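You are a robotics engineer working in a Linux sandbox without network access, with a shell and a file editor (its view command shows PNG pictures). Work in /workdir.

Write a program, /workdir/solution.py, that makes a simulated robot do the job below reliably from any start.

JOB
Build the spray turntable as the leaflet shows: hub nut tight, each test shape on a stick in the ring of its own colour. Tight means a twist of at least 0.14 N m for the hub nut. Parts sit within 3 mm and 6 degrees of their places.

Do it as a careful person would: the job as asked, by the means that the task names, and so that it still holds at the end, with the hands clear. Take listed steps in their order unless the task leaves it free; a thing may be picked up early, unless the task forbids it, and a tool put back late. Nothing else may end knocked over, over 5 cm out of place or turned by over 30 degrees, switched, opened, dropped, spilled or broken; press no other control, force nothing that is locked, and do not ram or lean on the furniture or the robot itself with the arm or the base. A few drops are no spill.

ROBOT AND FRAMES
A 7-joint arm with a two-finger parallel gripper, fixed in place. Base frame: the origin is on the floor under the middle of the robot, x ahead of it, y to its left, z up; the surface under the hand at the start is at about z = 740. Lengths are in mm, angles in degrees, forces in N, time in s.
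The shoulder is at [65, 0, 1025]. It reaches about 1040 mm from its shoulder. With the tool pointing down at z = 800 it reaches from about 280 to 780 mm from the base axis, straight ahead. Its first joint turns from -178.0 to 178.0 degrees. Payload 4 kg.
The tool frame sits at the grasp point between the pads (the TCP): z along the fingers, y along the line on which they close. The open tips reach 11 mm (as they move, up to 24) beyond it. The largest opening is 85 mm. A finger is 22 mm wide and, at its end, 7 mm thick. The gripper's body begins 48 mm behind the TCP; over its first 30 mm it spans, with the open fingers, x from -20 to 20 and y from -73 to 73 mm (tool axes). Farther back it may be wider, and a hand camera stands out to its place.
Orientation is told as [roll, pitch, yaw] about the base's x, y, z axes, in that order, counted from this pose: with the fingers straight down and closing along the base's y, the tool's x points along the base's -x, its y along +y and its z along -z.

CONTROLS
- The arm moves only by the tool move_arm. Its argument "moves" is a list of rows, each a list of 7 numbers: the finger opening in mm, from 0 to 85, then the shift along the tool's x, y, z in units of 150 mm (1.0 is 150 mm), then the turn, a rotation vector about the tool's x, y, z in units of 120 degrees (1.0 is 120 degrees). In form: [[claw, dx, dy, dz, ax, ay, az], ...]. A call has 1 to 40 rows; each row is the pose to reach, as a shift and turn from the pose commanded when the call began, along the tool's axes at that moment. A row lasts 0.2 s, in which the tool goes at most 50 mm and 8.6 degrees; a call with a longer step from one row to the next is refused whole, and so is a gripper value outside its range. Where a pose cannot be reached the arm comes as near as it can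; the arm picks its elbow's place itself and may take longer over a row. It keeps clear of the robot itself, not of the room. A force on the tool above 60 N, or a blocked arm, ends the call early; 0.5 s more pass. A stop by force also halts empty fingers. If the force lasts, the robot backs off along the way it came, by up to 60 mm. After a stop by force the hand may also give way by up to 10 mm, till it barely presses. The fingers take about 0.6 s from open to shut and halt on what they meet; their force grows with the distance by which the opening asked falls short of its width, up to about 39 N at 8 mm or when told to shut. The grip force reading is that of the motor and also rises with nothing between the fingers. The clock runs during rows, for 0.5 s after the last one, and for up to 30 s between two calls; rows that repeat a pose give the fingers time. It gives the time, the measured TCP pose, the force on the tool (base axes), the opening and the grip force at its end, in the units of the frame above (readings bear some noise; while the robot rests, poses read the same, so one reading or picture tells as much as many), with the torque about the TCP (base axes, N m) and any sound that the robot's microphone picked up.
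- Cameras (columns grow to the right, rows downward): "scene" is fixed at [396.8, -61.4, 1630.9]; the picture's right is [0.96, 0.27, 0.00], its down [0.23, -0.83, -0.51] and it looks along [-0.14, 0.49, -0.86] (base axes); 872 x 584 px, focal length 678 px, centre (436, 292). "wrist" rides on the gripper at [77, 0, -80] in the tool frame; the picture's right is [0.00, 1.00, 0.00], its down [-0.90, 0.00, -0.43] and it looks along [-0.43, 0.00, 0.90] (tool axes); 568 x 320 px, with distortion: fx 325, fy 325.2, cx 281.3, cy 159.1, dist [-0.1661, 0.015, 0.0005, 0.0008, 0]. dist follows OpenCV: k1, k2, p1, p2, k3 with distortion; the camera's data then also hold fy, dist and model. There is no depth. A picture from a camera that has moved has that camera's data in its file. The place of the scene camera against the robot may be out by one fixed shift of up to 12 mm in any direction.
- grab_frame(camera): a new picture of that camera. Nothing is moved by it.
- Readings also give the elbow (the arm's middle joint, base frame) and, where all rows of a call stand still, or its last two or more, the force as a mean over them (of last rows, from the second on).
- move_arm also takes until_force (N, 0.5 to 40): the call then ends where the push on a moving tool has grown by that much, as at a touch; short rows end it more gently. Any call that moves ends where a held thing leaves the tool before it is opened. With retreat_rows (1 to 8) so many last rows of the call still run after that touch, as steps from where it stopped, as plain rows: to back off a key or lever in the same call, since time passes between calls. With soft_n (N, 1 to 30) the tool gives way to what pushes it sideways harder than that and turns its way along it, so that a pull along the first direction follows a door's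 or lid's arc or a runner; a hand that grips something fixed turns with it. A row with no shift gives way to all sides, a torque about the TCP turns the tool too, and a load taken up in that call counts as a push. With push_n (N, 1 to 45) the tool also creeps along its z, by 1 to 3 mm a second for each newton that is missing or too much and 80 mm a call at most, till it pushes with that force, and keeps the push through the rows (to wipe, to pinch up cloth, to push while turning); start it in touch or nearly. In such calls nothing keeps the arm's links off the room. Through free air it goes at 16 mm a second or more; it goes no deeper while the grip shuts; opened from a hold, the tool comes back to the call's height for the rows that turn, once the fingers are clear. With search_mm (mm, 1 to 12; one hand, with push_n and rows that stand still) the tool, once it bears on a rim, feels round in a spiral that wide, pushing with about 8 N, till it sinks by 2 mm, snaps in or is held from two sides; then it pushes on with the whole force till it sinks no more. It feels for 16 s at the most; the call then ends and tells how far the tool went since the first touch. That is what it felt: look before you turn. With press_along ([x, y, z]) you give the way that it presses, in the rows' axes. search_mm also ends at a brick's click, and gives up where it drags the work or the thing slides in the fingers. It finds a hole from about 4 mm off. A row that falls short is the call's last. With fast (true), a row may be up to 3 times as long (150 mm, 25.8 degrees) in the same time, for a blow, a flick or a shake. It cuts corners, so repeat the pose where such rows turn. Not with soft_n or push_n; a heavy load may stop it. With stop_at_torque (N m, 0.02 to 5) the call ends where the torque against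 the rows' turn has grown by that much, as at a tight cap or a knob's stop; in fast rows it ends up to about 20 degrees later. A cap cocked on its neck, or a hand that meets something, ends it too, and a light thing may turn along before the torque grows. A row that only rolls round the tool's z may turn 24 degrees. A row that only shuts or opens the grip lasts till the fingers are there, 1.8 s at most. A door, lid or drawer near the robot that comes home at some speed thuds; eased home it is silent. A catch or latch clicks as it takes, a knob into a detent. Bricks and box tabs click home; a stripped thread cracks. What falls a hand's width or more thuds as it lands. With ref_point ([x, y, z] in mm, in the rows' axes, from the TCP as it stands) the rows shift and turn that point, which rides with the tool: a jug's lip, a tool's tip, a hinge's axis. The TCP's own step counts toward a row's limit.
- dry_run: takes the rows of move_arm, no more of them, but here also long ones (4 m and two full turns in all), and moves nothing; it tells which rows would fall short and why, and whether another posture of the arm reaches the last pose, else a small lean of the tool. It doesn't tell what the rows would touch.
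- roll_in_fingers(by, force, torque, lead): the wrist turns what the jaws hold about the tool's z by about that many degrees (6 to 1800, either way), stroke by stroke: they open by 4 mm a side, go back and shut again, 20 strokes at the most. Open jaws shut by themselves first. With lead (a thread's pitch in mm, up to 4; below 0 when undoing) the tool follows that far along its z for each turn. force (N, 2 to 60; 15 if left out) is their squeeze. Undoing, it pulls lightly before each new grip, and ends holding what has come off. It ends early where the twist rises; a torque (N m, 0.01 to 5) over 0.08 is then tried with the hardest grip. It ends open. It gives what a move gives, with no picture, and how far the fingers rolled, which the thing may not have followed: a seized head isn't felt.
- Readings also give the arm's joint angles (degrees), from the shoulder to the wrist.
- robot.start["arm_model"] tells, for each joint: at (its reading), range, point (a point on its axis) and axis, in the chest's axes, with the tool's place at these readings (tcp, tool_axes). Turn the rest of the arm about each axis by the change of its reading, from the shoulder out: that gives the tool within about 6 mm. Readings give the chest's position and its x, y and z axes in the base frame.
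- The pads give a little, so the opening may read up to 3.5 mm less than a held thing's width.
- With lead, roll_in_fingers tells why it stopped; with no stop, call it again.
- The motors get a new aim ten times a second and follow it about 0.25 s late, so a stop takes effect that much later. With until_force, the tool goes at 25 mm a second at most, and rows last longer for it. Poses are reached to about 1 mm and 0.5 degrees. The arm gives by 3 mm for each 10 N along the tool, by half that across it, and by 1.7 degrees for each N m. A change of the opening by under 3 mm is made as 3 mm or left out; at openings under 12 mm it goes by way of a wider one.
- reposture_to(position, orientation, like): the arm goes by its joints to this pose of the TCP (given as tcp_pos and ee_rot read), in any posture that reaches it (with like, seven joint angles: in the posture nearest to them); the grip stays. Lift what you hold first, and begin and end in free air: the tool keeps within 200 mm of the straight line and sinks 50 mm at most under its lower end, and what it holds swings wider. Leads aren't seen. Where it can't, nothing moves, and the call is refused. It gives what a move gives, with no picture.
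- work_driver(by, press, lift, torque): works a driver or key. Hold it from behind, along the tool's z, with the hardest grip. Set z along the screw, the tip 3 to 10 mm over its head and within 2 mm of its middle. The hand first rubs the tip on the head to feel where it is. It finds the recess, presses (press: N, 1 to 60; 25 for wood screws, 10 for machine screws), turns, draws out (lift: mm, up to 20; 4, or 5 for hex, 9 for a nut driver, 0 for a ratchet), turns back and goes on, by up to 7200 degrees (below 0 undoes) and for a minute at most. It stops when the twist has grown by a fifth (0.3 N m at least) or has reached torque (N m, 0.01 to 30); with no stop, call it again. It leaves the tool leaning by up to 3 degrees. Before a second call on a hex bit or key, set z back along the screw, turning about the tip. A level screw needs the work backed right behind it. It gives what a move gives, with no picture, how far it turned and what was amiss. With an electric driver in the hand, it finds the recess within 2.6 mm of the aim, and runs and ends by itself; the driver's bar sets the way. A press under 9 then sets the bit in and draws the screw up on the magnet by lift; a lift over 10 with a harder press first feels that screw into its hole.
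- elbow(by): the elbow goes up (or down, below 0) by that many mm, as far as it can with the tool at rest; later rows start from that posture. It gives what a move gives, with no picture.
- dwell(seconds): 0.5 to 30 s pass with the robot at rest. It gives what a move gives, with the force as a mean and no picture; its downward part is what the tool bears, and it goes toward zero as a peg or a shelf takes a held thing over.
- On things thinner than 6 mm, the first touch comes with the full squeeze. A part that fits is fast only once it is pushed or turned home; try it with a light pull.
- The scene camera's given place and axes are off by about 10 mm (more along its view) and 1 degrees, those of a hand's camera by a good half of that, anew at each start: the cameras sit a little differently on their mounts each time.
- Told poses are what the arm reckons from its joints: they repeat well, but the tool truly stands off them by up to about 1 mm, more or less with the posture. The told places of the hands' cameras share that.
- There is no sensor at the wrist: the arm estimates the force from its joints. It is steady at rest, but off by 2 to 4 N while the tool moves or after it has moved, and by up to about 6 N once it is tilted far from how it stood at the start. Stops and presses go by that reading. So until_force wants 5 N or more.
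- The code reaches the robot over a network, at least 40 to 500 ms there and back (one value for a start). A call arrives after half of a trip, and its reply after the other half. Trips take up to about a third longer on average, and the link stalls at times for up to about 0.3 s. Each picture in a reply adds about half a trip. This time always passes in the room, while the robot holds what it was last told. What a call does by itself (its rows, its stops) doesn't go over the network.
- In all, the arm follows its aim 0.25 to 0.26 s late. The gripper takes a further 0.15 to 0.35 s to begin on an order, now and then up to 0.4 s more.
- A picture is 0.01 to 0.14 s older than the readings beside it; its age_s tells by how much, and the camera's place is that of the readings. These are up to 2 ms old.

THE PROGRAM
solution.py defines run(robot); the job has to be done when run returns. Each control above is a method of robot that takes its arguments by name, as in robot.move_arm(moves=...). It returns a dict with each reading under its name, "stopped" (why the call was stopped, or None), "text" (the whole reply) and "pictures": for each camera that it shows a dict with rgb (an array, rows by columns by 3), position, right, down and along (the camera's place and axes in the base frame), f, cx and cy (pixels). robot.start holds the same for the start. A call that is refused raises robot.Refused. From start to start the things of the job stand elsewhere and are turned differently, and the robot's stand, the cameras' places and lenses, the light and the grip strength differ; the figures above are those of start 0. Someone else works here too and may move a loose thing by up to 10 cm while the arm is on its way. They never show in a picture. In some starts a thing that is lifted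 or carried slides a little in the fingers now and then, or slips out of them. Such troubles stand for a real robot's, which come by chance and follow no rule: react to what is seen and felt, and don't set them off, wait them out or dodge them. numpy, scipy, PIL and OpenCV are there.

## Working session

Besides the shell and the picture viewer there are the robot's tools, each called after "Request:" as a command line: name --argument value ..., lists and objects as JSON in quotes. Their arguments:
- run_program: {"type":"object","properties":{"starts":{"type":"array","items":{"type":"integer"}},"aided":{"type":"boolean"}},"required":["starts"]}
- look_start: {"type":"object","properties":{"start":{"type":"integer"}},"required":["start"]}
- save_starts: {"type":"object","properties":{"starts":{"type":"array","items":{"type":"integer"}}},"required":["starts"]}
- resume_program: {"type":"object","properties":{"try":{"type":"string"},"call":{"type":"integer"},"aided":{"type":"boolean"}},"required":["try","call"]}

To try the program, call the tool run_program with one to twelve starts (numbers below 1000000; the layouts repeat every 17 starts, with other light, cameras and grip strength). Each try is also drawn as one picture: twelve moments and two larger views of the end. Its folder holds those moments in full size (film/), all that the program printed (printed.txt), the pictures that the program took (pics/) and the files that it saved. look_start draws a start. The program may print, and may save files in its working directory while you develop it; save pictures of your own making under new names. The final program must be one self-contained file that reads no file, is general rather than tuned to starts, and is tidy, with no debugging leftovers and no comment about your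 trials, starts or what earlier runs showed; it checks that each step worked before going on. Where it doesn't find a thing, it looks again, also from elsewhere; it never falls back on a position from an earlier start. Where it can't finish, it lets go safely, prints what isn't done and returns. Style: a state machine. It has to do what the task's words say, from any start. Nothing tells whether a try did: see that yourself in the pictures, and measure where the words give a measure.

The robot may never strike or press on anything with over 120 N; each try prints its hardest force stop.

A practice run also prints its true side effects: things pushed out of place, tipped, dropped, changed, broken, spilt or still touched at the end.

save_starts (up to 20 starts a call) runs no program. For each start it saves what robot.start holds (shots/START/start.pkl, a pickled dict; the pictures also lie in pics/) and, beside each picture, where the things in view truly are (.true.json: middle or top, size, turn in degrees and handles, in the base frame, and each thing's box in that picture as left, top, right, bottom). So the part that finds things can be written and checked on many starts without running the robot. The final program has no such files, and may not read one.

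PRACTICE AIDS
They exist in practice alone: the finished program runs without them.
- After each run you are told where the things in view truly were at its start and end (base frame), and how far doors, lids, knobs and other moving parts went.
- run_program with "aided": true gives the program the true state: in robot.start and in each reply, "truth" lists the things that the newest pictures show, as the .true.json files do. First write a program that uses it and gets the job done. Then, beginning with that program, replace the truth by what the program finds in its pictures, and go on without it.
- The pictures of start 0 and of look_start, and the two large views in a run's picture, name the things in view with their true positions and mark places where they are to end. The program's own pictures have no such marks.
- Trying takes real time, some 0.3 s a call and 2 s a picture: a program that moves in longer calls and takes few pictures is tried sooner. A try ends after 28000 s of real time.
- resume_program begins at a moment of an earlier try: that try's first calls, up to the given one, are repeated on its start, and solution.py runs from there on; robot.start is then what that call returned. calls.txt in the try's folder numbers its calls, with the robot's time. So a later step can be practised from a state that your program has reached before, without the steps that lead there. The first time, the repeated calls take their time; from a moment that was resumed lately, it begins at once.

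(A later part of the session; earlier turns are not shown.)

```bash
cd /workdir; cat src/g_cell.py src/e_world.py
```

```text
# ---------------------------------------------------------------- the workplace

@dataclass(eq=False)
class Part:
    name: str
    kind: Kind
    colour: str = None
    pose: np.ndarray = None
    moved: bool = False
    done: bool = False
    tries: int = 0
    failed: list = field(default_factory=list)
    mirages: list = field(default_factory=list)

    def solids(self):
        return [] if self.pose is None else [put(self.pose, solid) for solid in self.kind.solids]

    def middle(self):
        return put(self.pose, self.kind.middle)

    def lowest(self):
        return put(self.pose, self.kind.points)[:, 2].min()


SEAT_HEIGHTS = {BEARING: 17.0, PLATTER: 29.0, WASHER: 66.5, NUT: 70.0}
HOLE_DEPTH, SHAPE_ON_STICK = 11.3, 66.6


class Workplace:
    """What is known of the things on the table, and the arm's ways of looking and moving among them."""

    def __init__(self, robot):
        self.robot, self.arm = robot, Arm(robot)
        self.scene, self.wrist = Camera("scene"), Camera("wrist")
        self.foot = Part("foot", FOOT)
        self.bearing, self.platter = Part("thrust bearing", BEARING), Part("platter", PLATTER)
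        self.washer, self.nut = Part("washer", WASHER), Part("hub nut", NUT)
        self.sticks = {colour: Part(f"stick for the {colour} ring", STICK, colour) for colour in RINGS}
        self.shapes = {colour: Part(f"{colour} shape", SHAPES[colour], colour) for colour in RINGS}
        self.parts = [self.bearing, self.platter, self.washer, self.nut, *self.sticks.values(), *self.shapes.values()]
        self.board = self.leaflet = self.clutter = None
        self.load = self.held = None

    def due(self):
        return next((part for part in self.parts if not part.done), None)

    def seat(self, part):
        """Where a part belongs, given where its carrier stands now."""
        if part.kind in SEAT_HEIGHTS:
            return shift(spot(self.foot.pose) + SEAT_HEIGHTS[part.kind] * Z)
        ring = RINGS[part.colour]
        hole = self.platter.pose @ shift(ring - HOLE_DEPTH * Z)
        return hole if part.kind is STICK else hole @ shift(SHAPE_ON_STICK * Z) @ turn((bearing_of(ring) + 90) * Z)

    def overhang(self, colour):
        """How far a shape's centre of mass stands beside the foot of its stick, as the platter is never quite level."""
        return flat(put(self.seat(self.shapes[colour]), SHAPE_MASS_CENTRE) - spot(self.seat(self.sticks[colour])))

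    def on_carrier(self, part):
        return self.platter.pose is not None and self.is_at(part, self.seat(part), 22, 25)

    def guesses(self, part):
        """Other poses that a part may have, near where it is thought to be."""
        if not self.on_carrier(part):
            place = shift(part.middle()) @ turn(bearing_of(part.pose[:2, 2 * part.kind.round]) * Z)
            end_over_end = part.pose @ turn_about(part.kind.solids[0][:, 2].max() / 2 * Z, 180 * X)
            return [end_over_end] + resting_poses(part.kind, place, TABLE + 3 if part.lowest() < BOARD_TOP + 15 else part.lowest())
        seat = self.seat(part)
        pivot = spot(self.seat(self.sticks[part.colour]) if part.colour else seat)
        return [seat, shift(8 * Z) @ seat] + [turn_about(pivot, lean) @ seat for lean in circle(9, count=6)]

    def settle_pose(self, part):
        """Lets a part's measured pose rest on the surface that it is nearly on."""
        on_platter = self.platter.done and part.lowest() > self.platter.pose[2, 3]
        surface = self.platter.pose @ shift(14 * Z) if on_platter else shift((TABLE if part.lowest() < TABLE + 3 else BOARD_TOP) * Z)
        part.pose = settled(part.kind, part.pose, surface)

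    def escape(self, part):
        """The shift that takes a part out from under the platter's rim."""
        if not self.platter.done or part.lowest() > self.platter.pose[2, 3]:
            return 0 * Z
        return max(0.0, 104 - self.distance_from_spindle(part)) * unit(flat(part.middle() - spot(self.foot.pose))) + 1.5 * Z

    def distance_from_spindle(self, part):
        return norm(flat(put(part.pose, part.kind.bulk) - spot(self.foot.pose))).min()

    def carrier(self):
        return self.platter if self.platter.done else self.foot

    def carry_along(self, before):
        """Lets the seated parts follow their carrier, which was in the pose before."""
        carrier = self.carrier()
        for part in self.parts:
            if part.done and part is not carrier:
                part.pose = carrier.pose @ inv(before) @ part.pose
        self.foot.pose = moved_to(self.foot.pose, flat(carrier.middle()) + self.foot.pose[2, 3] * Z)

    def measure_carrier(self, views):
        before = self.carrier().pose
        seen = self.measure(self.carrier(), views, freedom=(4, 4, 1, 1, 1, 8) if self.platter.done else (5, 5, 0, 0, 0, 0))
        self.carry_along(before)
        return seen

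    def is_at(self, part, pose, distance, angle):
        off = angle_between(part.pose[:3, 2], pose[:3, 2]) if part.kind.round else norm(turn_of(inv(pose) @ part.pose))
        return norm(part.middle() - put(pose, part.kind.middle)) < distance and off < angle

    def fixed_solids(self):
        leaflet = leaflet_solids(self.board @ shift((0, 185, -6)), 340) if self.leaflet is None else leaflet_solids(self.leaflet, 215)
        return [put(self.board, solid) for solid in BOARD.solids + FIXTURES] + leaflet

    def relief(self, margin, without=None, with_disc=False):
        """All that stands about but the load and one part. The platter's top is drawn with its slope."""
        solids = self.fixed_solids()
        if self.clutter is None:
            return Relief(spot(self.board), solids + [box((-2000, -2000, TABLE), (2000, 2000, TABLE + 88))], margin=margin)
        present = [part for part in self.parts if part not in (without, self.load) and part.pose is not None]
        solids += [put(self.foot.pose, solid) for solid in FOOT.solids + SPINDLE]
        solids += [solid for part in present for solid in part.solids()[part is self.platter:]]
        tops = [put(self.platter.pose, PLATTER_TOP)] if with_disc or self.platter in present else []
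        relief = Relief(spot(self.board), solids, np.vstack([self.clutter] + tops), margin)
        if tops and self.platter.done:
            relief.roof = self.platter.lowest() - 2
            relief.cellar = Relief(spot(self.board), [s for s in solids if s[:, 2].min() < relief.roof], self.clutter, margin)
        return relief

    def moving_points(self):
        hand = hand_points(self.arm.width)
        return hand if self.load is None else np.vstack([hand, put(self.held, self.load.kind.bulk)])

    def go(self, choices, clearance=0.0):
        """Moves to the first of the poses that has a safe way to it, and returns it; None if there is none."""
        self.arm.lift_elbow()
        points, tight, wide = self.moving_points(), self.relief(3), self.relief(12)
        free = (pose for pose in choices if reachable(pose) and (not clearance or wide.gap(put(pose, points)) > clearance))
        for pose in islice(free, 12):
            way = route(self.arm.aim, pose, points, tight, wide)
            if way and self.arm.follow(way):
                return pose
            require(not (way and self.arm.reply["stopped"]), "the arm was stopped on its way")
        return None

    def snap(self, camera=None):
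        camera = camera or self.wrist
        reply = self.robot.grab_frame(camera=camera.name)
        view = View(camera, reply["pictures"][camera.name], self.arm.tool, self.arm.width)
        dev_view(view, reply)  #DEV
        return view

    def look_down(self, u, v, distance=390):
        """A view from high above a place on the board, or none if the arm cannot get there."""
        target, yaw = put(self.board, np.array([u, v, 0.0])), bearing_of(self.board[:2, 1]) - 180
        poses = (view_pose(target, heading(bearing_of(target - SHOULDER) + aside, -lean), distance, yaw)
                 for lean, aside in product(sorted(range(-36, 49, 6), key=abs), (0, 45, 90)))
        return [] if self.go(poses, 20) is None else [self.snap()]

    def look_under(self, azimuth):
        """A slanting view under the platter's rim, or none if the arm cannot get there."""
        target = spot(self.foot.pose)
        out = bearing_of(target - SHOULDER)
        poses = [view_pose(target, heading(out + azimuth + aside, lean), 360, out - 180 + turned)
                 for lean, aside, turned in product((50, 40), (0, 20, -20), (0, 45, -45, 90, -90))]
        return [] if self.go(poses, 20) is None else [self.snap()]

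    def look_round(self, target, distance=190, part=None):
        """Close views of a place, from directions as different as the arm's reach and a free sight of the part allow."""
        yaw = bearing_of(target - SHOULDER) - 180
        poses = [view_pose(target, heading(azimuth, lean), distance + more, yaw + turned) for more, azimuth, lean, turned
                 in product((0, 50), range(0, 360, 30), (20, 38, 52), (0, 45, -45, 90, -90))]
        views, others, points = [], self.relief(0, part), (target + 100 * Z)[None]
        if part:
            points = put(part.pose, np.vstack(np.linspace(part.kind.points[::len(part.kind.points) // 14], part.kind.middle, 4)))

        def cost(tool):
            way = spot(tool @ WRIST_CAMERA) - target
            novelty = min([55] + [angle_between(way, spot(view.pose) - target) for view in views])
            rays = points + np.linspace(0.05, 0.6, 23)[:, None, None] * way
            hidden = (others.under(np.vstack(rays)).reshape(rays.shape[:2]) > rays[..., 2]).any(0).mean()
            travel, slant = norm(turn_of(inv(self.arm.aim) @ tool)), ramp(angle_between(way, Z), 40, 50)
            return 0.5 * strain(tool) + 0.4 * norm(way) + 0.03 * travel + 25 * slant + 120 * hidden - novelty

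        while len(views) < 3 and self.go(sorted(poses, key=cost), 12) is not None:
            views.append(self.snap())
        require(len(views) > 1, "the camera cannot get near")
        return views

    def mask(self, views, part, level=None):
        """Hides the other parts that may stand in front of this one."""
        level = max(part.lowest() + 1, part.middle()[2] - 10) if level is None else level
        solids = [solid for other in self.parts if other is not part for solid in other.solids() if solid[:, 2].mean() > level]
        for view in views:
            view.hide(solids)

    def measure(self, part, views, starts=(), freedom=(6, 6, 6, 10, 10, 10)):
        """Updates a part's pose if every view that has it in sight shows it near where it was, and tells whether they do."""
        self.mask(views, part)
        pose = best_fit(part.kind, views, [part.pose, *starts], freedom)
        scores = [agreement(part.kind, [view], pose) for view in views if len(Match(view, pose, part.kind, 3.0).weights) > 18]
        dev_measure(self, part, views, pose, scores)  #DEV
        if len(scores) < 2 or min(scores) < 0.38 or np.mean(scores) < 0.55:
            return False
        part.pose = pose
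        return True

    def free_spot(self, part):
        """A clear place on the board where the hand can work easily."""
        places = level_grid(self.board, 70 - BOARD_HALF, BOARD_HALF - 50, BOARD_TOP, 10).reshape(-1, 3)
        places = places[norm(places - spot(self.foot.pose)) > 135 + part.kind.radius]
        places = places[np.argsort(np.abs(norm((places - SHOULDER)[:, :2]) - 470) + 0.3 * norm(places - spot(self.foot.pose)))]
        for room in (50, 30, 12):
            clear = self.relief(part.kind.radius + room, part).under(places) < BOARD_TOP + 2
            if clear.any():
                return places[clear][0]
        raise Trouble("there is no room on the board")


# ---------------------------------------------------------------- room to move

class Relief:
    """The height of everything round a centre, from convex solids and single points, grown sideways by a margin.
    Below the level roof, a second relief, the cellar, holds instead."""
    SIZE = 1100
    roof, cellar = -np.inf, None

    def __init__(self, centre, solids, points=np.zeros((0, 3)), margin=0.0):
        self.corner = centre[:2] - self.SIZE * CELL / 2
        heights = np.full((self.SIZE, self.SIZE), TABLE, np.float32)
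        heights[self.cells(points)] = points[:, 2]
        heights = cv2.dilate(heights, np.ones((3, 3)))
        drawn = np.full_like(heights, TABLE)
        for solid in sorted(solids, key=lambda s: s[:, 2].max()):
            hull = cv2.convexHull(np.int32(np.round(16 * (solid[:, :2] - self.corner) / CELL)))
            cv2.fillConvexPoly(drawn, hull, float(solid[:, 2].max()), shift=4)
        self.heights = cv2.dilate(np.maximum(heights, drawn), np.uint8(np.abs(offsets(margin, CELL)) <= margin))

    def cells(self, points):
        return tuple(np.clip(np.round((points[:, :2] - self.corner) / CELL).astype(int), 0, self.SIZE - 1).T[::-1])

    def under(self, points):
        heights = self.heights[self.cells(points)]
        return np.where(points[:, 2] < self.roof, self.cellar.under(points), heights) if self.cellar else heights

    def gap(self, points):
        """The least height of the points above what is under them."""
        return (points[:, 2] - self.under(points)).min()


def view_pose(target, direction, distance, yaw):
    """The tool pose that puts the wrist camera at a distance and direction from a target, looking at it."""
    T = turn(yaw * Z) @ DOWN
    T = swing((T @ WRIST_CAMERA)[:3, 2], -direction) @ T
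    return shift(target + distance * direction - spot(T @ WRIST_CAMERA)) @ T


def heading(azimuth, lean):
    return (turn(azimuth * Z) @ turn(lean * Y))[:3, 2]


def raised(tool, z):
    """The pose lifted to a height, and drawn toward the robot as far as its reach demands."""
    tool = shift(max(0.0, z - tool[2, 3]) * Z) @ tool
    w = wrist_of(tool) - SHOULDER
    excess = norm(w[:2]) - np.sqrt(max(728.0 ** 2 - w[2] ** 2, 0))
    return shift(-max(excess, 0) * unit(flat(w))) @ tool


HEIGHTS = (830, 860, 880, 897, 912, 930, 950, 980, 1060)


def route(start, end, points, tight, wide):
    """Poses that lead from start to end within reach: clear of the tight relief near the ends, else well above the wide one."""
    def clear(T):
        near = min(norm((spot(T) - spot(stop))[:2]) for stop in (start, end)) < 40
        return wide.gap(put(T, points)) > 15 or (near and tight.gap(put(T, points)) > least)

    def free(*stops):
        return all((reachable(T) or norm(wrist_of(T) - wrist_of(start)) < leeway) and clear(T)
                   for leg in pairwise(stops) for T in between(*leg, 15, straight=False))

    def above(stop):
        return [stop] + [raised(stop, z) for z in HEIGHTS if z > stop[2, 3] and free(stop, raised(stop, z))]

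    least = min(4.0, *(tight.gap(put(T, points)) - 0.5 for T in (start, end)))
    leeway = 0 if reachable(start) else 100
    outward = unit(flat(spot(start) + spot(end)) - 2 * flat(SHOULDER))
    home = shift(flat(SHOULDER) + 430 * outward + 1030 * Z) @ turn((bearing_of(outward) - 180) * Z) @ DOWN
    pairs = sorted(product(above(start), above(end)), key=lambda pair: sorted((T[2, 3] for T in pair), reverse=True))
    for via, (up, down) in product(([], [home]), pairs):
        if free(up, *via, down):
            return [T for leg in pairwise([start, up, *via, down, end]) for T in between(*leg, straight=False) + [leg[1]]]
    return None


# ---------------------------------------------------------------- choosing a grasp

STANDOFF = 45.0
PLAY = 12.0
YAWS = [turn(yaw * Z) for yaw in range(0, 360, 15)]


@dataclass
class Plan:
    """How a part is to be held (its pose in the tool's frame) and where it is to go."""
    grip: Grip
    held: np.ndarray
    goal: np.ndarray


def backed(tool, distance=STANDOFF):
    return tool @ shift(-distance * Z)


def strain(tool):
    """How awkward a pose is: its lean, and a little for its yaw away from the wrist's middle."""
    lean, yaw = lean_and_yaw(tool)
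    return norm(lean) + 0.05 * abs(wrap(yaw - bearing_of(wrist_of(tool) - SHOULDER) + 180))


def covered(grip, held):
    x, _, z = put(held, grip.contact).T
    tip = tip_reach(grip.width)
    inside = (np.abs(x) < 11 - grip.bite) & (z < tip - grip.bite) & (z > tip - 35)
    return inside.mean() >= grip.share and abs(put(held, grip.hold)[1]) < 1.5


def pinches(kind, pose):
    """Roughly level grips on a part as it lies, between extreme points that face each other well enough not to slip."""
    for axis in unit(np.vstack([circle(1, slope) for slope in (0, -0.18, 0.18, -0.36, 0.36)])) @ pose[:3, :3]:
        ends = kind.points[np.argsort(kind.points @ axis)[[0, -1]]]
        skew = angle_between(ends[1] - ends[0], axis)
        if skew < 22:
            yield Grip((ends[1] - ends[0]) @ axis, ends.mean(0), ends, 1.0, [axis], penalty=30 + 3 * skew, bite=3.5)


def grasps(kind, pose, seating, failed):
    """The grips and tool poses that could take a part, each with a cost; those like the failed ones cost more."""
    if kind.round and tilt_of(pose) > 3:
        pose = pose @ turn((bearing_of(pose[2, :2])) * Z)
    for grip in kind.grips + ([] if seating or kind.round else list(pinches(kind, pose))):
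        for axis, tilt in product(grip.axes, range(-180, 180, 5)):
            side = turn((bearing_of(axis) - 90) * Z) @ turn((90 - angle_between(axis, Z)) * X)
            tool = pose @ shift(grip.hold) @ side @ turn(tilt * Y) @ DOWN
            if (not seating or abs(tilt) <= grip.seating_tilt) and tool[2, 2] < -0.3 and abs(tool[2, 1]) < 0.45:
                depth = max(8, put(inv(tool) @ pose, grip.contact)[:, 2].max() + 5 if len(grip.contact) == 2 else 0)
                tool = tool @ shift((depth - tip_reach(grip.width)) * Z)
                likeness = sum(np.exp(-(norm(turn_of(inv(tool) @ T)) / 25) ** 2) for T in failed)
                yield strain(tool) + grip.penalty + 30 * likeness, grip, tool


def plan_move(kind, pose, choices, goals, escape, rise, here, there):
    """A plan that takes a part with one of the grasps, by way of the escape, to one of the goals, or None.
    The hand stays clear of the reliefs here and there, and leans as little as it can at both ends."""
    def effort(choice):
        cost, _, tool = choice
        leans = np.degrees(np.arccos(np.clip(-np.array([pose[2, :3], *ups]) @ pose[:3, :3].T @ tool[:3, 2], -1, 1)))
        return cost + leans[1:].min() + (leans[0] ** 2 + leans[1:].min() ** 2) / 90

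    def lifted(tool, relief):
        return shift(max(0.0, grip.clearance - relief.gap(put(tool, points))) * Z) @ tool

    def workable(tool, relief, *ways):
        poses = [backed(tool, distance) for distance in (0, 15, 30, STANDOFF)] + [shift(way) @ tool for way in ways]
        return all(relief.gap(put(T, points)) > grip.clearance - 0.5 for T in poses) and all(map(reachable, poses))

    ups, away = [goal[2, :3] for goal in goals], (escape, escape + 25 * Z, escape + 50 * Z)
    for _, grip, tool in sorted(choices, key=effort):
        points = hand_points(grip.width, min(grip.width + PLAY, 85))
        tool = lifted(tool, here)
        first = inv(tool) @ pose
        if not (covered(grip, first) and workable(tool, here, *away)):
            continue
        for goal in sorted((goal for goal in goals if reachable(goal @ inv(first))), key=lambda goal: strain(goal @ inv(first))):
            held = inv(lifted(goal @ inv(first), there)) @ goal
            if covered(grip, held) and workable(goal @ inv(held), there, rise * Z) and workable(pose @ inv(held), here, *away):
                return Plan(grip, held, goal)
    return None


def plan_push(points, ground, others, whole):
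    """The tool poses between which the shut fingers push a part, given as points, to clearer ground within easier reach,
    or None. The reliefs show what the part, the moving hand and the arriving hand have to avoid."""
    def snags(way):
        return np.maximum(ground.under(points + way) - points[:, 2] - 2, 0).sum()

    def hardship(way):
        rings = [others.under(middle + way + circle(radius, 100)) for radius in range(25, 90, 10)]
        return 3 * np.clip(np.max(rings, 1) - level, 0, 40).mean() + max(0, norm(flat(middle + way - SHOULDER)) - 650)

    def clear(poses, relief):
        return all(relief.gap(put(T, hand)) > clearance - 0.7 and reachable(T) for T in poses)

    middle, level = (points.min(0) + points.max(0)) / 2, points[:, 2].min()
    hand, clearance = hand_points(0), min(3.0, 0.2 * np.ptp(points[:, 2]))
    leans = np.vstack([0 * Z] + [circle(angle, count=12) for angle in (15, 30, 45)])
    attitudes = [turn(lean) @ yaw @ DOWN @ shift(-tip_reach(0) * Z) for lean in leans for yaw in YAWS[::3]]
    attitudes = [shift((level + clearance - put(T, hand)[:, 2].min()) * Z) @ T for T in attitudes]
    for way in sorted(np.vstack([circle(length, count=24) for length in (25, 45, 70)]), key=hardship):
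        if max(map(snags, np.linspace(0.1 * way, way, 10))) > snags(0 * way):
            continue
        back = ((middle - points) @ unit(way)).max()
        for attitude, gap in product(attitudes, (14, 20)):
            start = shift(flat(middle) - (back + gap) * unit(way)) @ attitude
            end = shift(way + (gap - 11) * unit(way)) @ start
            if (clear((backed(start, distance) for distance in (0, 15, 30, STANDOFF)), whole)
                    and clear(between(start, end, 8) + [backed(end, 20), backed(end)], others)):
                return start, end
    return None
```

```bash
cd /workdir; cat src/c_parts.py src/f_find.py
```

```text
# ---------------------------------------------------------------- the parts

def lathe(*profile):
    return np.vstack([circle(radius, z) for radius, z in profile])


def shape_solids():
    """A test shape as convex slices and its boss; the nose points along x and the origin is under the boss."""
    knots = [-34, -33, -30, -26, -20, -13, -8, -4, 0, 5, 12, 20, 26, 30, 33, 34]
    width = PchipInterpolator(knots, [0, 4.1, 10.3, 13.5, 16.1, 17, 16.7, 16.3, 16.2, 16.4, 17, 16.1, 13.5, 10.2, 4, 0])
    height = PchipInterpolator(knots, [0, 4.8, 10.6, 13, 15.9, 19.8, 22, 22.1, 20.7, 17.9, 14.2, 11.9, 9.9, 8, 2.5, 0])
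    a = np.pi / 2 * (1 - np.cos(np.linspace(0, np.pi, 25)))
    across, up = np.sign(np.cos(a)) * np.abs(np.cos(a)) ** 0.61, np.abs(np.sin(a)) ** 0.61
    stations = -34 * np.cos(np.linspace(0, np.pi, 45))
    return [np.vstack([np.c_[x + 0 * a, width(x) * across, 12 + height(x) * up] for x in stations if low < x < high])
            for low, high in ((-35, 3), (-1, 13), (9, 35))] + [lathe((7, 0), (7.7, 0.7), (7.7, 12.5))]


def dark(rgb):
    return -rgb.mean(-1)


def plain(rgb):
    return rgb


HUES = {
    "green": lambda rgb: rgb[..., 1] - rgb[..., 0],
    "blue": lambda rgb: rgb[..., 2] - rgb[..., 0],
    "red": lambda rgb: rgb[..., 0] - rgb[..., 1],
    "yellow": lambda rgb: np.minimum(rgb[..., 0], 1.15 * rgb[..., 1]) - rgb[..., 2],
}
RINGS = {colour: put(turn(a * Z), 62 * X + 14 * Z) for colour, a in zip(HUES, (45, 135, 225, 315))}


def block(half_length, half_width):
    return lambda x, y, grown: (np.abs(x) < half_length + grown) & (np.abs(y) < half_width + 0.7 * grown)


def bearing_cue(rgb):
    light = rgb.mean(-1)
    hole = ramp(ring_mean(light, 0, 5) / (ring_mean(light, 9, 18) + 1), 1.0, 0.8)
    return roundness(rgb, 20.8) * ring_mean(grey(rgb), 9, 18) * hole, 0


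def washer_cue(rgb):
    brass = np.maximum(ramp(warmth(rgb), 0.55, 0.8), ramp(rgb[..., 1], 200, 220) * ramp(warmth(rgb), 0.05, 0.15))
    return roundness(rgb, 15.8) * ring_mean(brass, 7, 13) * ramp(roundness(rgb, 4.5), 0.1, 0.3), 0


def nut_cue(rgb):
    black = grey(rgb) * ramp(rgb.mean(-1), 125, 95)
    on_its_side, angle = patch_cue(black, block(8, 15), 27, range(0, 180, 20))
    return np.maximum(roundness(rgb, 16.3) * ring_mean(black, 0, 13), 0.3 * on_its_side), angle


def platter_cue(rgb):
    rings = {colour: ring_mean(painted(rgb, colour), 8, 17) for colour in RINGS}

    def score(a):
        steps = {colour: np.int32(np.round(put(turn(a * Z), at)[1::-1] / CELL)) for colour, at in RINGS.items()}
        return ramp(sum(np.roll(rings[colour], -steps[colour], (0, 1)) for colour in RINGS), 1.5, 4)

    return best_turn(score, range(0, 360, 5))


def shape_cue(rgb, colour):
    def oval(x, y, grown):
        return np.abs(x / (33 + grown)) ** 3 + np.abs(y / (16 + grown)) ** 3 < 1

    return patch_cue(painted(rgb, colour), oval, 46, range(0, 180, 15))


@dataclass
class Grip:
    """A way to hold a part: the pads shut to its width along one of the axes, with their centre on the point hold,
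    and must cover a share of the contact points by the bite. It serves for seating up to a tilt from the part's own axis.
    The fingertips keep the clearance above what is under them."""
    width: float
    hold: np.ndarray
    contact: np.ndarray
    share: float
    axes: list
    seating_tilt: float = -1.0
    penalty: float = 0.0
    bite: float = 0.4
    clearance: float = 1.0


def round_grip(width, hold, low, high, share, seating_tilt=55, **more):
    return Grip(width, hold * Z, np.linspace(low * Z, high * Z, 21), share, circle(1, count=24), seating_tilt, **more)


@dataclass(eq=False)
class Kind:
    """A kind of part: convex solids, the channel in which their outline stands out above the height sharp_from,
    flat marks with channels of their own, the cue that finds it, its grips and the rolls and pitches in which it rests.
    Overturned, it is righted by way of the halfway rolls, each with the height from which it is let go.
    Seated, it reaches entry mm over or into its carrier."""
    solids: list
    channel: callable = None
    marks: list = field(default_factory=list)
    sharp_from: float = -np.inf
    cue: callable = None
    grips: list = field(default_factory=list)
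    rests: tuple = ((0, 0),)
    halfway: tuple = ()
    entry: float = 0.0
    round: bool = True

    def __post_init__(self):
        self.points = np.vstack(self.solids)
        self.middle = (self.points.min(0) + self.points.max(0)) / 2
        self.radius = norm(self.points[:, :2]).max()
        self.bulk = np.vstack([self.points[::3] * (k, k, 1) for k in np.linspace(1, 0, int(self.radius / 15) + 2)])


FOOT = Kind([lathe((70, 0), (70, 10))], HUES["blue"], sharp_from=9.9)
SPINDLE = [lathe((50, 0), (50, 14)), lathe((28, 0), (28, 17)), lathe((6, 0), (6, 80))]
BEARING = Kind([lathe((21, 0), (21, 12))], marks=[(circle(20.8, 11.3), plain)], cue=bearing_cue,
               grips=[round_grip(41.6, 9.5, 1, 11, 0.5)], entry=63)
PLATTER = Kind([lathe((90, 0), (90, 14)), lathe((20, 14), (20, 36))], cue=platter_cue,
               marks=[(circle(18.7) + RINGS[colour], hue) for colour, hue in HUES.items()],
               grips=[round_grip(39.5, 24, 15, 35, 0.6)], entry=51)
PLATTER_TOP = np.vstack([circle(radius, 14, int(2.4 * radius)) for radius in np.arange(89, 15, -2.5)])
WASHER = Kind([lathe((16, 0), (16, 3))], marks=[(circle(15.75, 2.3), plain)], cue=washer_cue,
              grips=[round_grip(31, 6.5, 0.3, 2.5, 0.8, 15, clearance=-0.9), round_grip(31, 5, 1, 2.5, 0.8, penalty=40, clearance=-0.9)], entry=14)
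NUT = Kind([lathe((15.6, 0), (15.85, 12), (15.1, 13.9), (11, 17))], dark, cue=nut_cue,
           grips=[round_grip(31.7, 11, 2, 13, 0.5, 0.1)], rests=((0, 0), (180, 0), (0, 90)), halfway=((90, 0),), entry=11)
STICK = Kind([lathe((6, 0), (6, 20), (6, 40), (6, 60), (4.8, 61.7)), lathe((2.7, 61.7), (2.7, 78.2))], plain, sharp_from=20,
             marks=[(circle(3, 61.7), plain), (circle(2.4, 78.2), plain)], rests=((0, 90),), entry=12,
             grips=[round_grip(12, hold, 4, 58, 0.12, penalty=abs(hold - 45), bite=1.5, clearance=0.2) for hold in (45, 53, 33)]
             + [round_grip(12, 14, 4, 58, 0.12, -1, penalty=30, bite=1.5, clearance=0.2)])
SHAPE_GRIPS = [Grip(34, 13.5 * Z, np.linspace(13 * Z - 9 * X, 13 * Z + 9 * X, 21), 0.9, [Y, -Y], 27),
               Grip(68, 14 * Z, np.array([13 * Z]), 1.0, [X, -X], bite=4.5)]
SHAPE_RESTS = ((0, 0), (0, -24), (53, 0), (-53, 0), (110, 5), (-110, 5), (165, 20), (-165, 20))
SHAPE_MASS_CENTRE = np.array([-2.0, 0.0, 19.5])
SHAPES = {colour: Kind(shape_solids(), hue, cue=partial(shape_cue, colour=colour), grips=SHAPE_GRIPS,
                       rests=SHAPE_RESTS, halfway=((53, 0), (57, 8), (57, 16), (105, 0)), entry=12, round=False)
          for colour, hue in HUES.items()}

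BOARD_HALF = np.array([420.0, 175.0])
BOARD_TOP = TABLE + 6
BOARD_RIM = np.vstack([np.linspace(a, b, 20, endpoint=False) for a, b in pairwise(
    np.array([(1, 1, 0), (-1, 1, 0), (-1, -1, 0), (1, -1, 0), (1, 1, 0)]) * (*BOARD_HALF, 0))])
BOARD = Kind([np.vstack([BOARD_RIM, BOARD_RIM - 6 * Z])], marks=[(BOARD_RIM, lambda rgb: rgb[..., 0] - rgb[..., 2])])
RACK_HOLES = [shift((u, 90, 0)) for u in (187, 242, 297, 352)]
FIXTURES = ([box((170, 75, 0), (370, 105, 14)), box((-242, -125, 0), (-228, -111, 8))]
            + [lathe((3, 0), (3, 14)) + (u, v, 0) for u in (207.5, 335) for v in (-8, -92)])


# ---------------------------------------------------------------- finding things

def find_foot(view):
    """Where the dark foot stands on the brown board, or None."""
    cell = 5
    points = level_grid(np.eye(4), (-900, -900), (1300, 1300), BOARD_TOP + 6, cell)
    rgb, seen = view.sample(points)
    wood, light = brown(rgb) * seen, rgb.mean(-1)
    around = ring_mean(wood, 82, 125, cell)
    surround = ring_mean(wood * light, 82, 125, cell) / (around + 1e-3)
    darker = ramp(ring_mean(light, 15, 60, cell) / (surround + 1), 1.05, 0.88)
    score = around * darker * ring_mean(seen * (1 - wood), 15, 60, cell) * (norm(points[..., :2]) < 950)
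    if score.max() < 0.6:
        return None
    return points.reshape(-1, 3)[score.argmax()] - 6 * Z


def board_frame(views, foot):
    """The frame of the board that lies under the foot, with x to the right and y away from the robot."""
    def cover(frame):
        samples = [view.sample(level_grid(frame, -BOARD_HALF, BOARD_HALF, BOARD_TOP, 12)) for view in views]
        return sum(np.sum(seen * (brown(rgb) - 0.2)) for rgb, seen in samples)

    return max((shift(foot) @ turn((bearing_of(foot) - 90 + a) * Z) @ shift(-10 * Y) for a in range(-75, 76)), key=cover)


def remove_cast(view):
    """Sets the camera's gains so that the picture is grey in the main."""
    shades = np.log(view.raw.reshape(-1, 3) + 4.0)
    view.camera.gains = np.exp(-np.median(shades - shades.mean(1, keepdims=True), 0))
    view.refresh()


def learn_colours(view, board):
    """Sets the camera's gains so that the board has its standard colour."""
    rgb, seen = view.sample(level_grid(board, (-300, -160), (300, 150), BOARD_TOP, 6))
    view.camera.gains = view.camera.gains * BOARD_COLOUR / np.median(rgb[seen], 0)
    view.refresh()


def sightings(cue, views, z, count, least=0.1):
    """The likeliest places at the level z by a cue, each turned the way that the thing seems to lie."""
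    found = []
    for view in views:
        points, rgb, steep = view.plan(z)
        score, angle = cue(rgb)
        score, angle = np.float32(score * steep), np.broadcast_to(angle, score.shape)
        peaks = (score == cv2.dilate(score, np.ones((21, 21)))) & (score > least)
        found += zip(score[peaks], points[peaks], angle[peaks])
    places = []
    for _, point, angle in sorted(found, key=lambda f: -f[0]):
        if len(places) < count and all(norm(point - spot(T)) > 20 for T in places):
            places.append(shift(point) @ turn(angle * Z))
    return places


def rested(kind, T, place, level):
    """The part in the attitude T with its middle over a place and its lowest point on a level."""
    T = shift(flat(place - put(T, kind.middle))) @ T
    return shift((level - put(T, kind.points)[:, 2].min()) * Z) @ T


def resting_poses(kind, place, level):
    attitudes = [turn(yaw * Z) @ turn(pitch * Y) @ turn(roll * X) for roll, pitch in kind.rests
                 for yaw in ((0,) if kind.round and not pitch else (0, 180))]
    return [rested(kind, place @ T, spot(place), level) for T in attitudes]


def views_on(views, point, count=4):
    """The views that show a point most steeply."""
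    showing = [view for view in views if view.shows(view.pixels(point[None]))[0]]
    return sorted(showing or views, key=lambda view: -unit(spot(view.pose) - point)[2])[:count]


def settled(kind, T, surface):
    """The pose stood upright or laid flat on a surface, as far as that is all but the same."""
    normal, middle, axis = surface[:3, 2], put(T, kind.middle), T[:3, 2]
    for direction in (normal, -normal, axis - normal * (axis @ normal)):
        level = turn_about(middle, turn_of(swing(axis, direction))) @ T
        if norm(put(level, kind.points) - put(T, kind.points)).max() < 1.2:
            height = put(inv(surface) @ level, kind.points)[:, 2].min()
            return shift(-height * normal) @ level if abs(height) < 2.2 else level
    return T


def thin_wood(view):
    """How much each pixel looks like part of a thin rod of light wood, in full light or in shadow."""
    def disc(size):
        return cv2.getStructuringElement(cv2.MORPH_ELLIPSE, (size, size))

    def ridge(image, floor, height):
        return ramp(cv2.morphologyEx(np.maximum(image, floor), cv2.MORPH_TOPHAT, disc(19)), 0.1 * height, height)

    rgb = view.smooth
    orange = rgb[..., 0] - rgb[..., 2]
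    share = (rgb[..., 1] - rgb[..., 2]) / np.maximum(orange, 1) - 0.2 * ramp(rgb[..., 0], 215, 245)
    wood = np.maximum(ridge(orange, 40, 25), ridge(warmth(rgb), 0.35, 0.2) * ramp(rgb[..., 0], 30, 50))
    wood = wood * ramp(share, 0.2, 0.35) * ramp(share, 0.85, 0.75) * ramp(vividness(rgb), 0.65, 0.55)
    return cv2.morphologyEx(np.float32(wood), cv2.MORPH_OPEN, disc(3))


def rods(views, board, level):
    """First guesses for each of the likeliest sticks in any attitude above a level: lines along which all views show wood."""
    def woodiness(points):
        pixels = [view.pixels(points) for view in views]
        seen = [view.shows(p) for view, p in zip(views, pixels)]
        wood = [map_coordinates(image, [p[..., 1], p[..., 0]], order=0) for image, p in zip(images, pixels)]
        return sum(s * w for s, w in zip(seen, wood)) / (sum(seen) + 0.7)

    images = [thin_wood(view) for view in views]
    points = np.stack([level_grid(board, (-620, -200), (620, 340), level + z, 5) for z in (0, 6, 13, 21, 32)]).reshape(-1, 3)
    score = woodiness(points)
    ways = np.array([heading(a, lean) for lean in range(0, 91, 10) for a in np.linspace(0, 360, 1 + int(0.4 * lean), endpoint=False)])
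    lines = ways[:, None, None] * (np.arange(-24, 25, 6)[:, None] + np.linspace(-28, 28, 15))[..., None]
    for _ in range(12):
        seed = points[score.argmax()]
        tried = (points[norm(points - seed) < 9][:, None, None, None] + lines).reshape(-1, 15, 3)
        tried = tried[(tried[:, [0, -1], 2] > level - 4).all(1)]
        line = tried[woodiness(tried).mean(1).argmax()]
        for point in np.vstack([line[::2], seed]):
            score[norm(points - point) < 13] = 0
        yield [shift(a - 2 * unit(b - a)) @ swing(Z + 1e-6 * X, b - a) for a, b in (line[[0, -1]], line[[-1, 0]])] + [
            shift(flat(line[7]) + level * Z)]


def candidate(kind, views, starts):
    """How well the views bear out a part in or near one of these poses, and its pose there."""
    near = views_on(views, put(starts[0], kind.middle))
    T = best_fit(kind, near, starts, (8, 8, 8, 10, 10, 10))
    return agreement(kind, near, T) - 0.15 / len(near), T


def candidates(kind, views, board, level):
    """The same for the likeliest places on a level."""
    if kind is STICK:
        return [candidate(kind, views, starts) for starts in rods(views, board, level)]
    places = sightings(kind.cue, views, level + min(kind.points[:, 2].max(), 13), 4)
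    return [candidate(kind, views, resting_poses(kind, place, level)) for place in places]


def best_of(found, doubt=lambda T: 0):
    """The best of the poses that the views bear out, or None."""
    return max(((score - doubt(T), T) for score, T in found if score > 0.58), key=lambda f: f[0], default=(0, None))[1]


def find_leaflet(views, board):
    """The frame of the leaflet's bottom edge behind the board, or None."""
    def bottom(x, y, grown):
        return (np.abs(x) < 210 + grown) & (y > -grown) & (y < 12)

    def cue(rgb):
        return patch_cue(np.log(np.clip(rgb.min(-1), 90, 220)), bottom, 222, bearing_of(board[:2, 0]) + np.arange(-12, 12.1, 1.5))

    places = sightings(cue, views_on(views, put(board, 210 * Y), 3), TABLE, 12, 0.15)
    return next((T for T in places if 180 < spot(inv(board) @ T)[1] < 400), None)


def leaflet_solids(frame, half_width):
    """A sheet that stands on the frame's x axis and leans back toward its y."""
    return [put(frame, box((-half_width, 0.57 * z, 0), (half_width, 0.57 * z + 200, z + 8))) for z in range(0, 270, 8)]


def find_clutter(views, board, known):
    """Points on top of whatever stands round the board: every place where no view shows the bare table."""
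    points = level_grid(board, (-900, -185), (900, 900), TABLE + 3, 3)
    bare = Relief(spot(board), known, margin=14).under(points.reshape(-1, 3)).reshape(points.shape[:2]) > TABLE
    for view in views:
        rgb, seen = view.sample(points)
        bare |= binary_opening(seen & (vividness(rgb) < 0.22) & (np.abs(rgb.mean(-1) - 125) < 55), np.ones((4, 4)))
    return points[binary_opening(~bare, np.ones((3, 3)))] + 75 * Z
```

```bash
cd /workdir; cat src/b_view.py src/d_fit.py; cat build.sh; cat /tmp/ed.py
```

```text
# ---------------------------------------------------------------- pictures

WRIST_CAMERA = np.array([[0, -0.9027, -0.4303, 77], [1, 0, 0, 0], [0, -0.4303, 0.9027, -80], [0, 0, 0, 1.0]])
BOARD_COLOUR = np.array([152.0, 132.0, 105.0])
CELL = 1.5


@dataclass
class Camera:
    """What has been learnt about a camera: its error on the mount and the gains that make its colours standard."""
    name: str
    error: np.ndarray = field(default_factory=lambda: np.zeros(6))
    gains: np.ndarray = field(default_factory=lambda: np.ones(3))


class View:
    """One picture with the geometry of its camera."""

    def __init__(self, camera, picture, tool, width):
        self.camera, self.raw, self.width = camera, picture["rgb"], width
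        self.matrix = np.array([[picture["f"], 0, picture["cx"]], [0, picture.get("fy", picture["f"]), picture["cy"]], [0, 0, 1]])
        self.distortion = np.array(picture.get("dist", np.zeros(5)), float)
        self.told = shift(picture["position"])
        self.told[:3, :3] = Rotation.from_matrix(np.array([picture[k] for k in ("right", "down", "along")]).T).as_matrix()
        self.tool = tool
        if camera.name == "wrist":
            self.tool = moved_to(self.told @ inv(WRIST_CAMERA), spot(tool))
            self.told = self.tool @ WRIST_CAMERA
        self.refresh()

    def aim(self, error):
        self.pose = self.told @ shift(error[:3]) @ turn(error[3:])

    def refresh(self):
        self.aim(self.camera.error)
        self.rgb = (self.raw * self.camera.gains).astype(np.float32)
        self.smooth = cv2.GaussianBlur(self.rgb, (0, 0), 0.7)
        self.hide([])

    def hide(self, solids):
        """Leaves the fingers and these convex solids out of what the picture shows."""
        if self.camera.name == "wrist":
            solids = solids + [put(self.tool, np.clip(box(*ends, 20), (-99, -99, -60), 99)) for ends in finger_boxes(self.width)]
        self.clear = np.ones(self.raw.shape[:2], np.uint8)
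        for solid in solids:
            if ((solid - spot(self.pose)) @ self.pose[:3, 2]).min() > 0:
                cv2.fillConvexPoly(self.clear, cv2.convexHull(np.int32(self.pixels(solid))), 0)
        self.clear = cv2.erode(self.clear, np.ones((5, 5)))

    def pixels(self, points):
        q = (points - spot(self.pose)) @ self.pose[:3, :3]
        q = q[..., :2] / np.maximum(q[..., 2:], 1e-3)
        q = q / np.maximum(norm(q) / 1.45, 1)[..., None]
        x, y, rr = q[..., 0], q[..., 1], (q * q).sum(-1)
        k1, k2, p1, p2, k3 = self.distortion
        gain = 1 + rr * (k1 + rr * (k2 + rr * k3))
        q = np.stack([x * gain + 2 * p1 * x * y + p2 * (rr + 2 * x * x), y * gain + 2 * p2 * x * y + p1 * (rr + 2 * y * y)], -1)
        return q * np.diag(self.matrix)[:2] + self.matrix[:2, 2]

    def shows(self, pixels):
        return map_coordinates(self.clear, [pixels[..., 1], pixels[..., 0]], order=0) > 0

    def sample(self, points):
        """The colours where a grid of points appears, and which of the points are in sight."""
        pixels = self.pixels(points).astype(np.float32)
        return (cv2.remap(self.rgb, pixels, None, cv2.INTER_LINEAR, borderMode=cv2.BORDER_REPLICATE),
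                cv2.remap(self.clear, pixels, None, cv2.INTER_NEAREST) > 0)

    def plan(self, z):
        """The picture as a map of the level z: its points, their colours, and how steeply each is seen."""
        distance = (self.pose[2, 3] - z) / -self.pose[2, 2]
        half = np.full(2, min(1.1 * distance, 450))
        points = level_grid(shift(put(self.pose, distance * Z)), -half, half, z, CELL)
        rgb, seen = self.sample(points)
        return points, rgb, seen * unit(spot(self.pose) - points)[..., 2]


def level_grid(frame, low, high, z, cell):
    """A level grid of points over a rectangle in the frame's x and y."""
    u, v = np.meshgrid(np.arange(low[0], high[0], cell), np.arange(low[1], high[1], cell))
    points = put(frame, np.dstack([u, v, 0 * u]))
    points[..., 2] = z
    return points


def smear(image, kernel):
    return cv2.filter2D(np.float32(image), -1, np.float32(kernel), borderType=cv2.BORDER_CONSTANT)


def offsets(reach, cell):
    """The offsets of a kernel's cells from its middle, as complex numbers."""
    steps = np.arange(-int(reach / cell), int(reach / cell) + 1) * cell
    return steps + 1j * steps[:, None]


def ring_mean(image, inner, outer, cell=CELL):
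    radius = np.abs(offsets(outer, cell))
    kernel = (radius >= inner) & (radius <= outer)
    return smear(image, kernel / kernel.sum())


def roundness(rgb, radius):
    """The share of a circle about each cell that lies on edges which run along it."""
    slope = (cv2.Sobel(rgb, -1, 1, 0) + 1j * cv2.Sobel(rgb, -1, 0, 1)) / 8
    edges = (slope ** 2).sum(-1)
    edges /= np.abs(edges) + 40
    at = offsets(radius + 5, CELL)
    kernel = np.exp(-((np.abs(at) - radius) / 1.8) ** 2 + 2j * np.angle(at))
    return np.maximum(smear(edges.real, kernel.real) + smear(edges.imag, kernel.imag), 0) / np.abs(kernel).sum()


def best_turn(score, angles):
    """For each cell, the best of the scores at these angles, and that angle."""
    scores = np.array([score(a) for a in angles], np.float32)
    return scores.max(0), np.array(angles)[scores.argmax(0)]


def patch_cue(mask, patch, reach, angles):
    """How well the mask fills a patch and leaves its border empty, and which way the patch then lies."""
    def score(a):
        at = offsets(reach, CELL) * np.exp(-1j * np.radians(a))
        inside = patch(at.real, at.imag, 0)
        border = patch(at.real, at.imag, 10) & ~inside
        return smear(mask, inside / inside.sum() - border / border.sum())

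    return best_turn(score, angles)


def ramp(value, zero, one):
    return np.clip((value - zero) / (one - zero), 0, 1)


def warmth(rgb):
    return np.log((rgb[..., 0] + 4) / (rgb[..., 2] + 4))


def vividness(rgb):
    return np.ptp(rgb, axis=-1) / (rgb.max(-1) + 20)


def brown(rgb):
    share = (rgb[..., 1] - rgb[..., 2]) / np.maximum(rgb[..., 0] - rgb[..., 2], 1)
    return ramp(warmth(rgb), 0.15, 0.3) * ramp(warmth(rgb), 1.0, 0.8) * ramp(share, 0.05, 0.2) * ramp(share, 1.3, 1.1)


def grey(rgb):
    return ramp(vividness(rgb), 0.22, 0.14)


def painted(rgb, colour):
    """How surely each pixel has one of the four paints."""
    hue, spread, least = {"green": (135, 25, 0.25), "blue": (225, 18, 0.25), "red": (357, 12, 0.4), "yellow": (49, 8, 0.36)}[colour]
    off = np.abs(wrap(cv2.cvtColor(rgb, cv2.COLOR_RGB2HSV)[..., 0] - hue))
    return ramp(off, 1.5 * spread, spread) * ramp(vividness(rgb), least - 0.05, least + 0.05)


# ---------------------------------------------------------------- fitting outlines

def loop_samples(view, T, loop, spacing):
    """Points along a closed loop on a part, with their pixels and outward normals."""
    loop = np.vstack([loop, loop[:1]])
    along = np.r_[0, np.cumsum(norm(np.diff(view.pixels(put(T, loop)), axis=0)))]
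    count = int(np.clip(along[-1] / spacing, 12, 240))
    points = np.c_[tuple(np.interp((np.arange(count) + 0.5) * along[-1] / count, along, values) for values in loop.T)]
    pixels = view.pixels(put(T, points))
    normals = unit(np.roll(pixels, -1, 0) - np.roll(pixels, 1, 0))[:, ::-1] * (1, -1)
    return points, pixels, normals * np.sign(((pixels - pixels.mean(0)) * normals).sum())


def within(hull, pixels):
    sides = unit(np.roll(hull, -1, 0) - hull)[:, ::-1] * (1, -1)
    sides *= np.sign(((hull - hull.mean(0)) * sides).sum())
    return (pixels @ sides.T - (hull * sides).sum(1)).max(1) < -0.15


def outline(view, T, kind, spacing):
    """For each channel, the points, pixels and normals of the part's outlines that are in sight."""
    rims = [solid[cv2.convexHull(np.float32(view.pixels(put(T, solid))), returnPoints=False)[:, 0]] for solid in kind.solids]
    loops = [(rim, kind.channel, [other for other in rims if other is not rim]) for rim in rims if kind.channel]
    if (spot(view.pose) - spot(T)) @ T[:3, 2] > 0:
        loops += [(mark, channel, [rim for rim in rims[1:] if rim[:, 2].max() > mark[0, 2]]) for mark, channel in kind.marks]
    for loop, channel, covers in loops:
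        points, pixels, normals = loop_samples(view, T, loop, spacing)
        keep = view.shows(pixels + 3 * normals) & view.shows(pixels - 3 * normals)
        keep &= (points[:, 2] >= kind.sharp_from) | (T[2, 2] < 0.7)
        for cover in covers:
            keep &= ~within(view.pixels(put(T, cover)), pixels)
        if keep.any():
            yield channel, points[keep], pixels[keep], normals[keep]


def find_edges(view, channel, pixels, normals, reach):
    """How far out along each normal the channel falls most steeply, and by how much per pixel."""
    steps = np.arange(-reach - 2, reach + 2.01, 0.25)
    grid = np.float32(pixels[:, None] + normals[:, None] * steps[:, None])
    profile = channel(cv2.remap(view.smooth, grid, None, cv2.INTER_LINEAR, borderMode=cv2.BORDER_REPLICATE))
    fall = -4 * gaussian_filter1d(profile, 2.4, axis=1, order=1, mode="nearest")
    fall = norm(fall) / 1.7 if fall.ndim == 3 else fall
    peaks = (fall > np.roll(fall, 1, 1)) & (fall >= np.roll(fall, -1, 1)) & (np.abs(steps) <= reach)
    best = np.clip((peaks * fall * np.exp(-(steps / reach) ** 2)).argmax(1), 1, len(steps) - 2)
    rows = np.arange(len(best))
    before, top, after = fall[rows, best - 1], fall[rows, best], fall[rows, best + 1]
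    offset = steps[best] + 0.125 * np.clip((before - after) / np.minimum(before - 2 * top + after, -1e-6), -1, 1)
    return offset, top * peaks[rows, best]


class Match:
    """The edges that one view shows near a part's outline."""

    def __init__(self, view, T, kind, reach, spacing=3.0):
        rows = [np.zeros((0, 8))]
        for channel, points, pixels, normals in outline(view, T, kind, spacing):
            offset, strength = find_edges(view, channel, pixels, normals, reach)
            rows.append(np.c_[points, pixels + offset[:, None] * normals, normals, ramp(strength, 1.5, 6)])
        self.view = view
        self.points, self.edges, self.normals, weights = np.split(np.vstack(rows), (3, 5, 7), axis=1)
        self.weights = weights[:, 0]

    def gaps(self, T):
        return ((self.edges - self.view.pixels(put(T, self.points))) * self.normals).sum(1)


def agreement(kind, views, T):
    """The share of the outline that lies on edges of the pictures."""
    matches = [Match(view, T, kind, 3.0) for view in views]
    hits = np.concatenate([m.weights * np.exp(-(m.gaps(T) / 1.5) ** 2) for m in matches])
    return hits.sum() / max(len(hits), 20)


def nudged(T, change, centre):
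    return shift(centre + change[:3]) @ turn(change[3:]) @ shift(-centre) @ T


def fit(kind, views, T, freedom, reaches=(8, 5, 3, 2, 2), axes=np.eye(3)):
    """Moves a part onto its outlines. The freedom is how far it may be off in shifts along and turns about the axes."""
    basis = (np.kron(np.eye(2), axes) * freedom)[:, np.array(freedom) > 0]
    start, centre, x = T, put(T, kind.middle), np.zeros(basis.shape[1])
    for reach in reaches:
        matches = [Match(view, T, kind, reach, max(3.0, 0.7 * reach)) for view in views]
        strength = np.concatenate([m.weights for m in matches])

        def gaps(x):
            T = nudged(start, basis @ x, centre)
            return np.concatenate([m.gaps(T) for m in matches])

        slopes = np.array([gaps(x + 1e-3 * step) - gaps(x - 1e-3 * step) for step in np.eye(len(x))]).T / 2e-3
        for scale in (reach, reach / 2, reach / 4):
            error = gaps(x)
            weighted = slopes.T * strength / (1 + (error / scale) ** 2) / (reach / 2) ** 2
            x = x - np.linalg.solve(weighted @ slopes + np.eye(len(x)), weighted @ error + x)
        T = nudged(start, basis @ x, centre)
    return T


def best_fit(kind, views, starts, freedom):
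    """The pose that agrees best with the views, from several first guesses."""
    def score(T):
        return -agreement(kind, views, T)

    rough = sorted((fit(kind, views, T, freedom, (8, 5, 3)) for T in starts), key=score)
    return min((fit(kind, views, T, freedom, (4, 3, 2, 2)) for T in rough[:4]), key=score)


def calibrate(views, foot):
    """Finds the wrist camera's error on its mount together with the foot's place."""
    doubt = np.array([6, 6, 6, 0.7, 0.7, 0.7, 30, 30, 0.3, 0.3])
    seen = [fit(FOOT, [view], foot, (30, 30, 15, 0, 0, 0), (25, 18, 12, 8, 4, 2)) for view in views]
    matches = [Match(view, T, FOOT, 2.0) for view, T in zip(views, seen)]

    def misfit(x):
        for view in views:
            view.aim(x[:6])
        return np.concatenate([m.weights * (m.gaps(shift(x[6:9]) @ foot) - x[9]) for m in matches])

    x = np.zeros(10)
    for scale in (5.0, 0.5, 0.5):
        x = least_squares(lambda x: np.r_[misfit(x) / 3, 0.3 * x / doubt], x, loss="soft_l1", f_scale=scale).x
        misfit(x)
        matches = [Match(view, shift(x[6:9]) @ foot, FOOT, 2.5) for view in views]
    views[0].camera.error = x[:6]
    return shift(x[6:9]) @ foot
#!/bin/bash
cd /workdir
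if [ "$1" = final ]; then cat src/[a-y]_*.py | grep -v '#DEV' > solution.py; else cat src/[a-y]_*.py dev.py $1 > solution.py; fi
python -c "import ast;ast.parse(open('/workdir/solution.py').read())"; wc -l solution.py
def sub(p,old,new,count=1):
    s=open(p).read(); assert old in s,(p,old); open(p,'w').write(s.replace(old,new,count))
def block(p,start,end,new):
    s=open(p).read(); i=s.index(start); j=s.index(end,i) if end else len(s); open(p,'w').write(s[:i]+new+s[j:])
A,B,C,D,E,F,G,H=['/workdir/src/'+n+'.py' for n in 'a_base b_view c_parts d_fit e_world f_find g_cell h_job'.split()]
```

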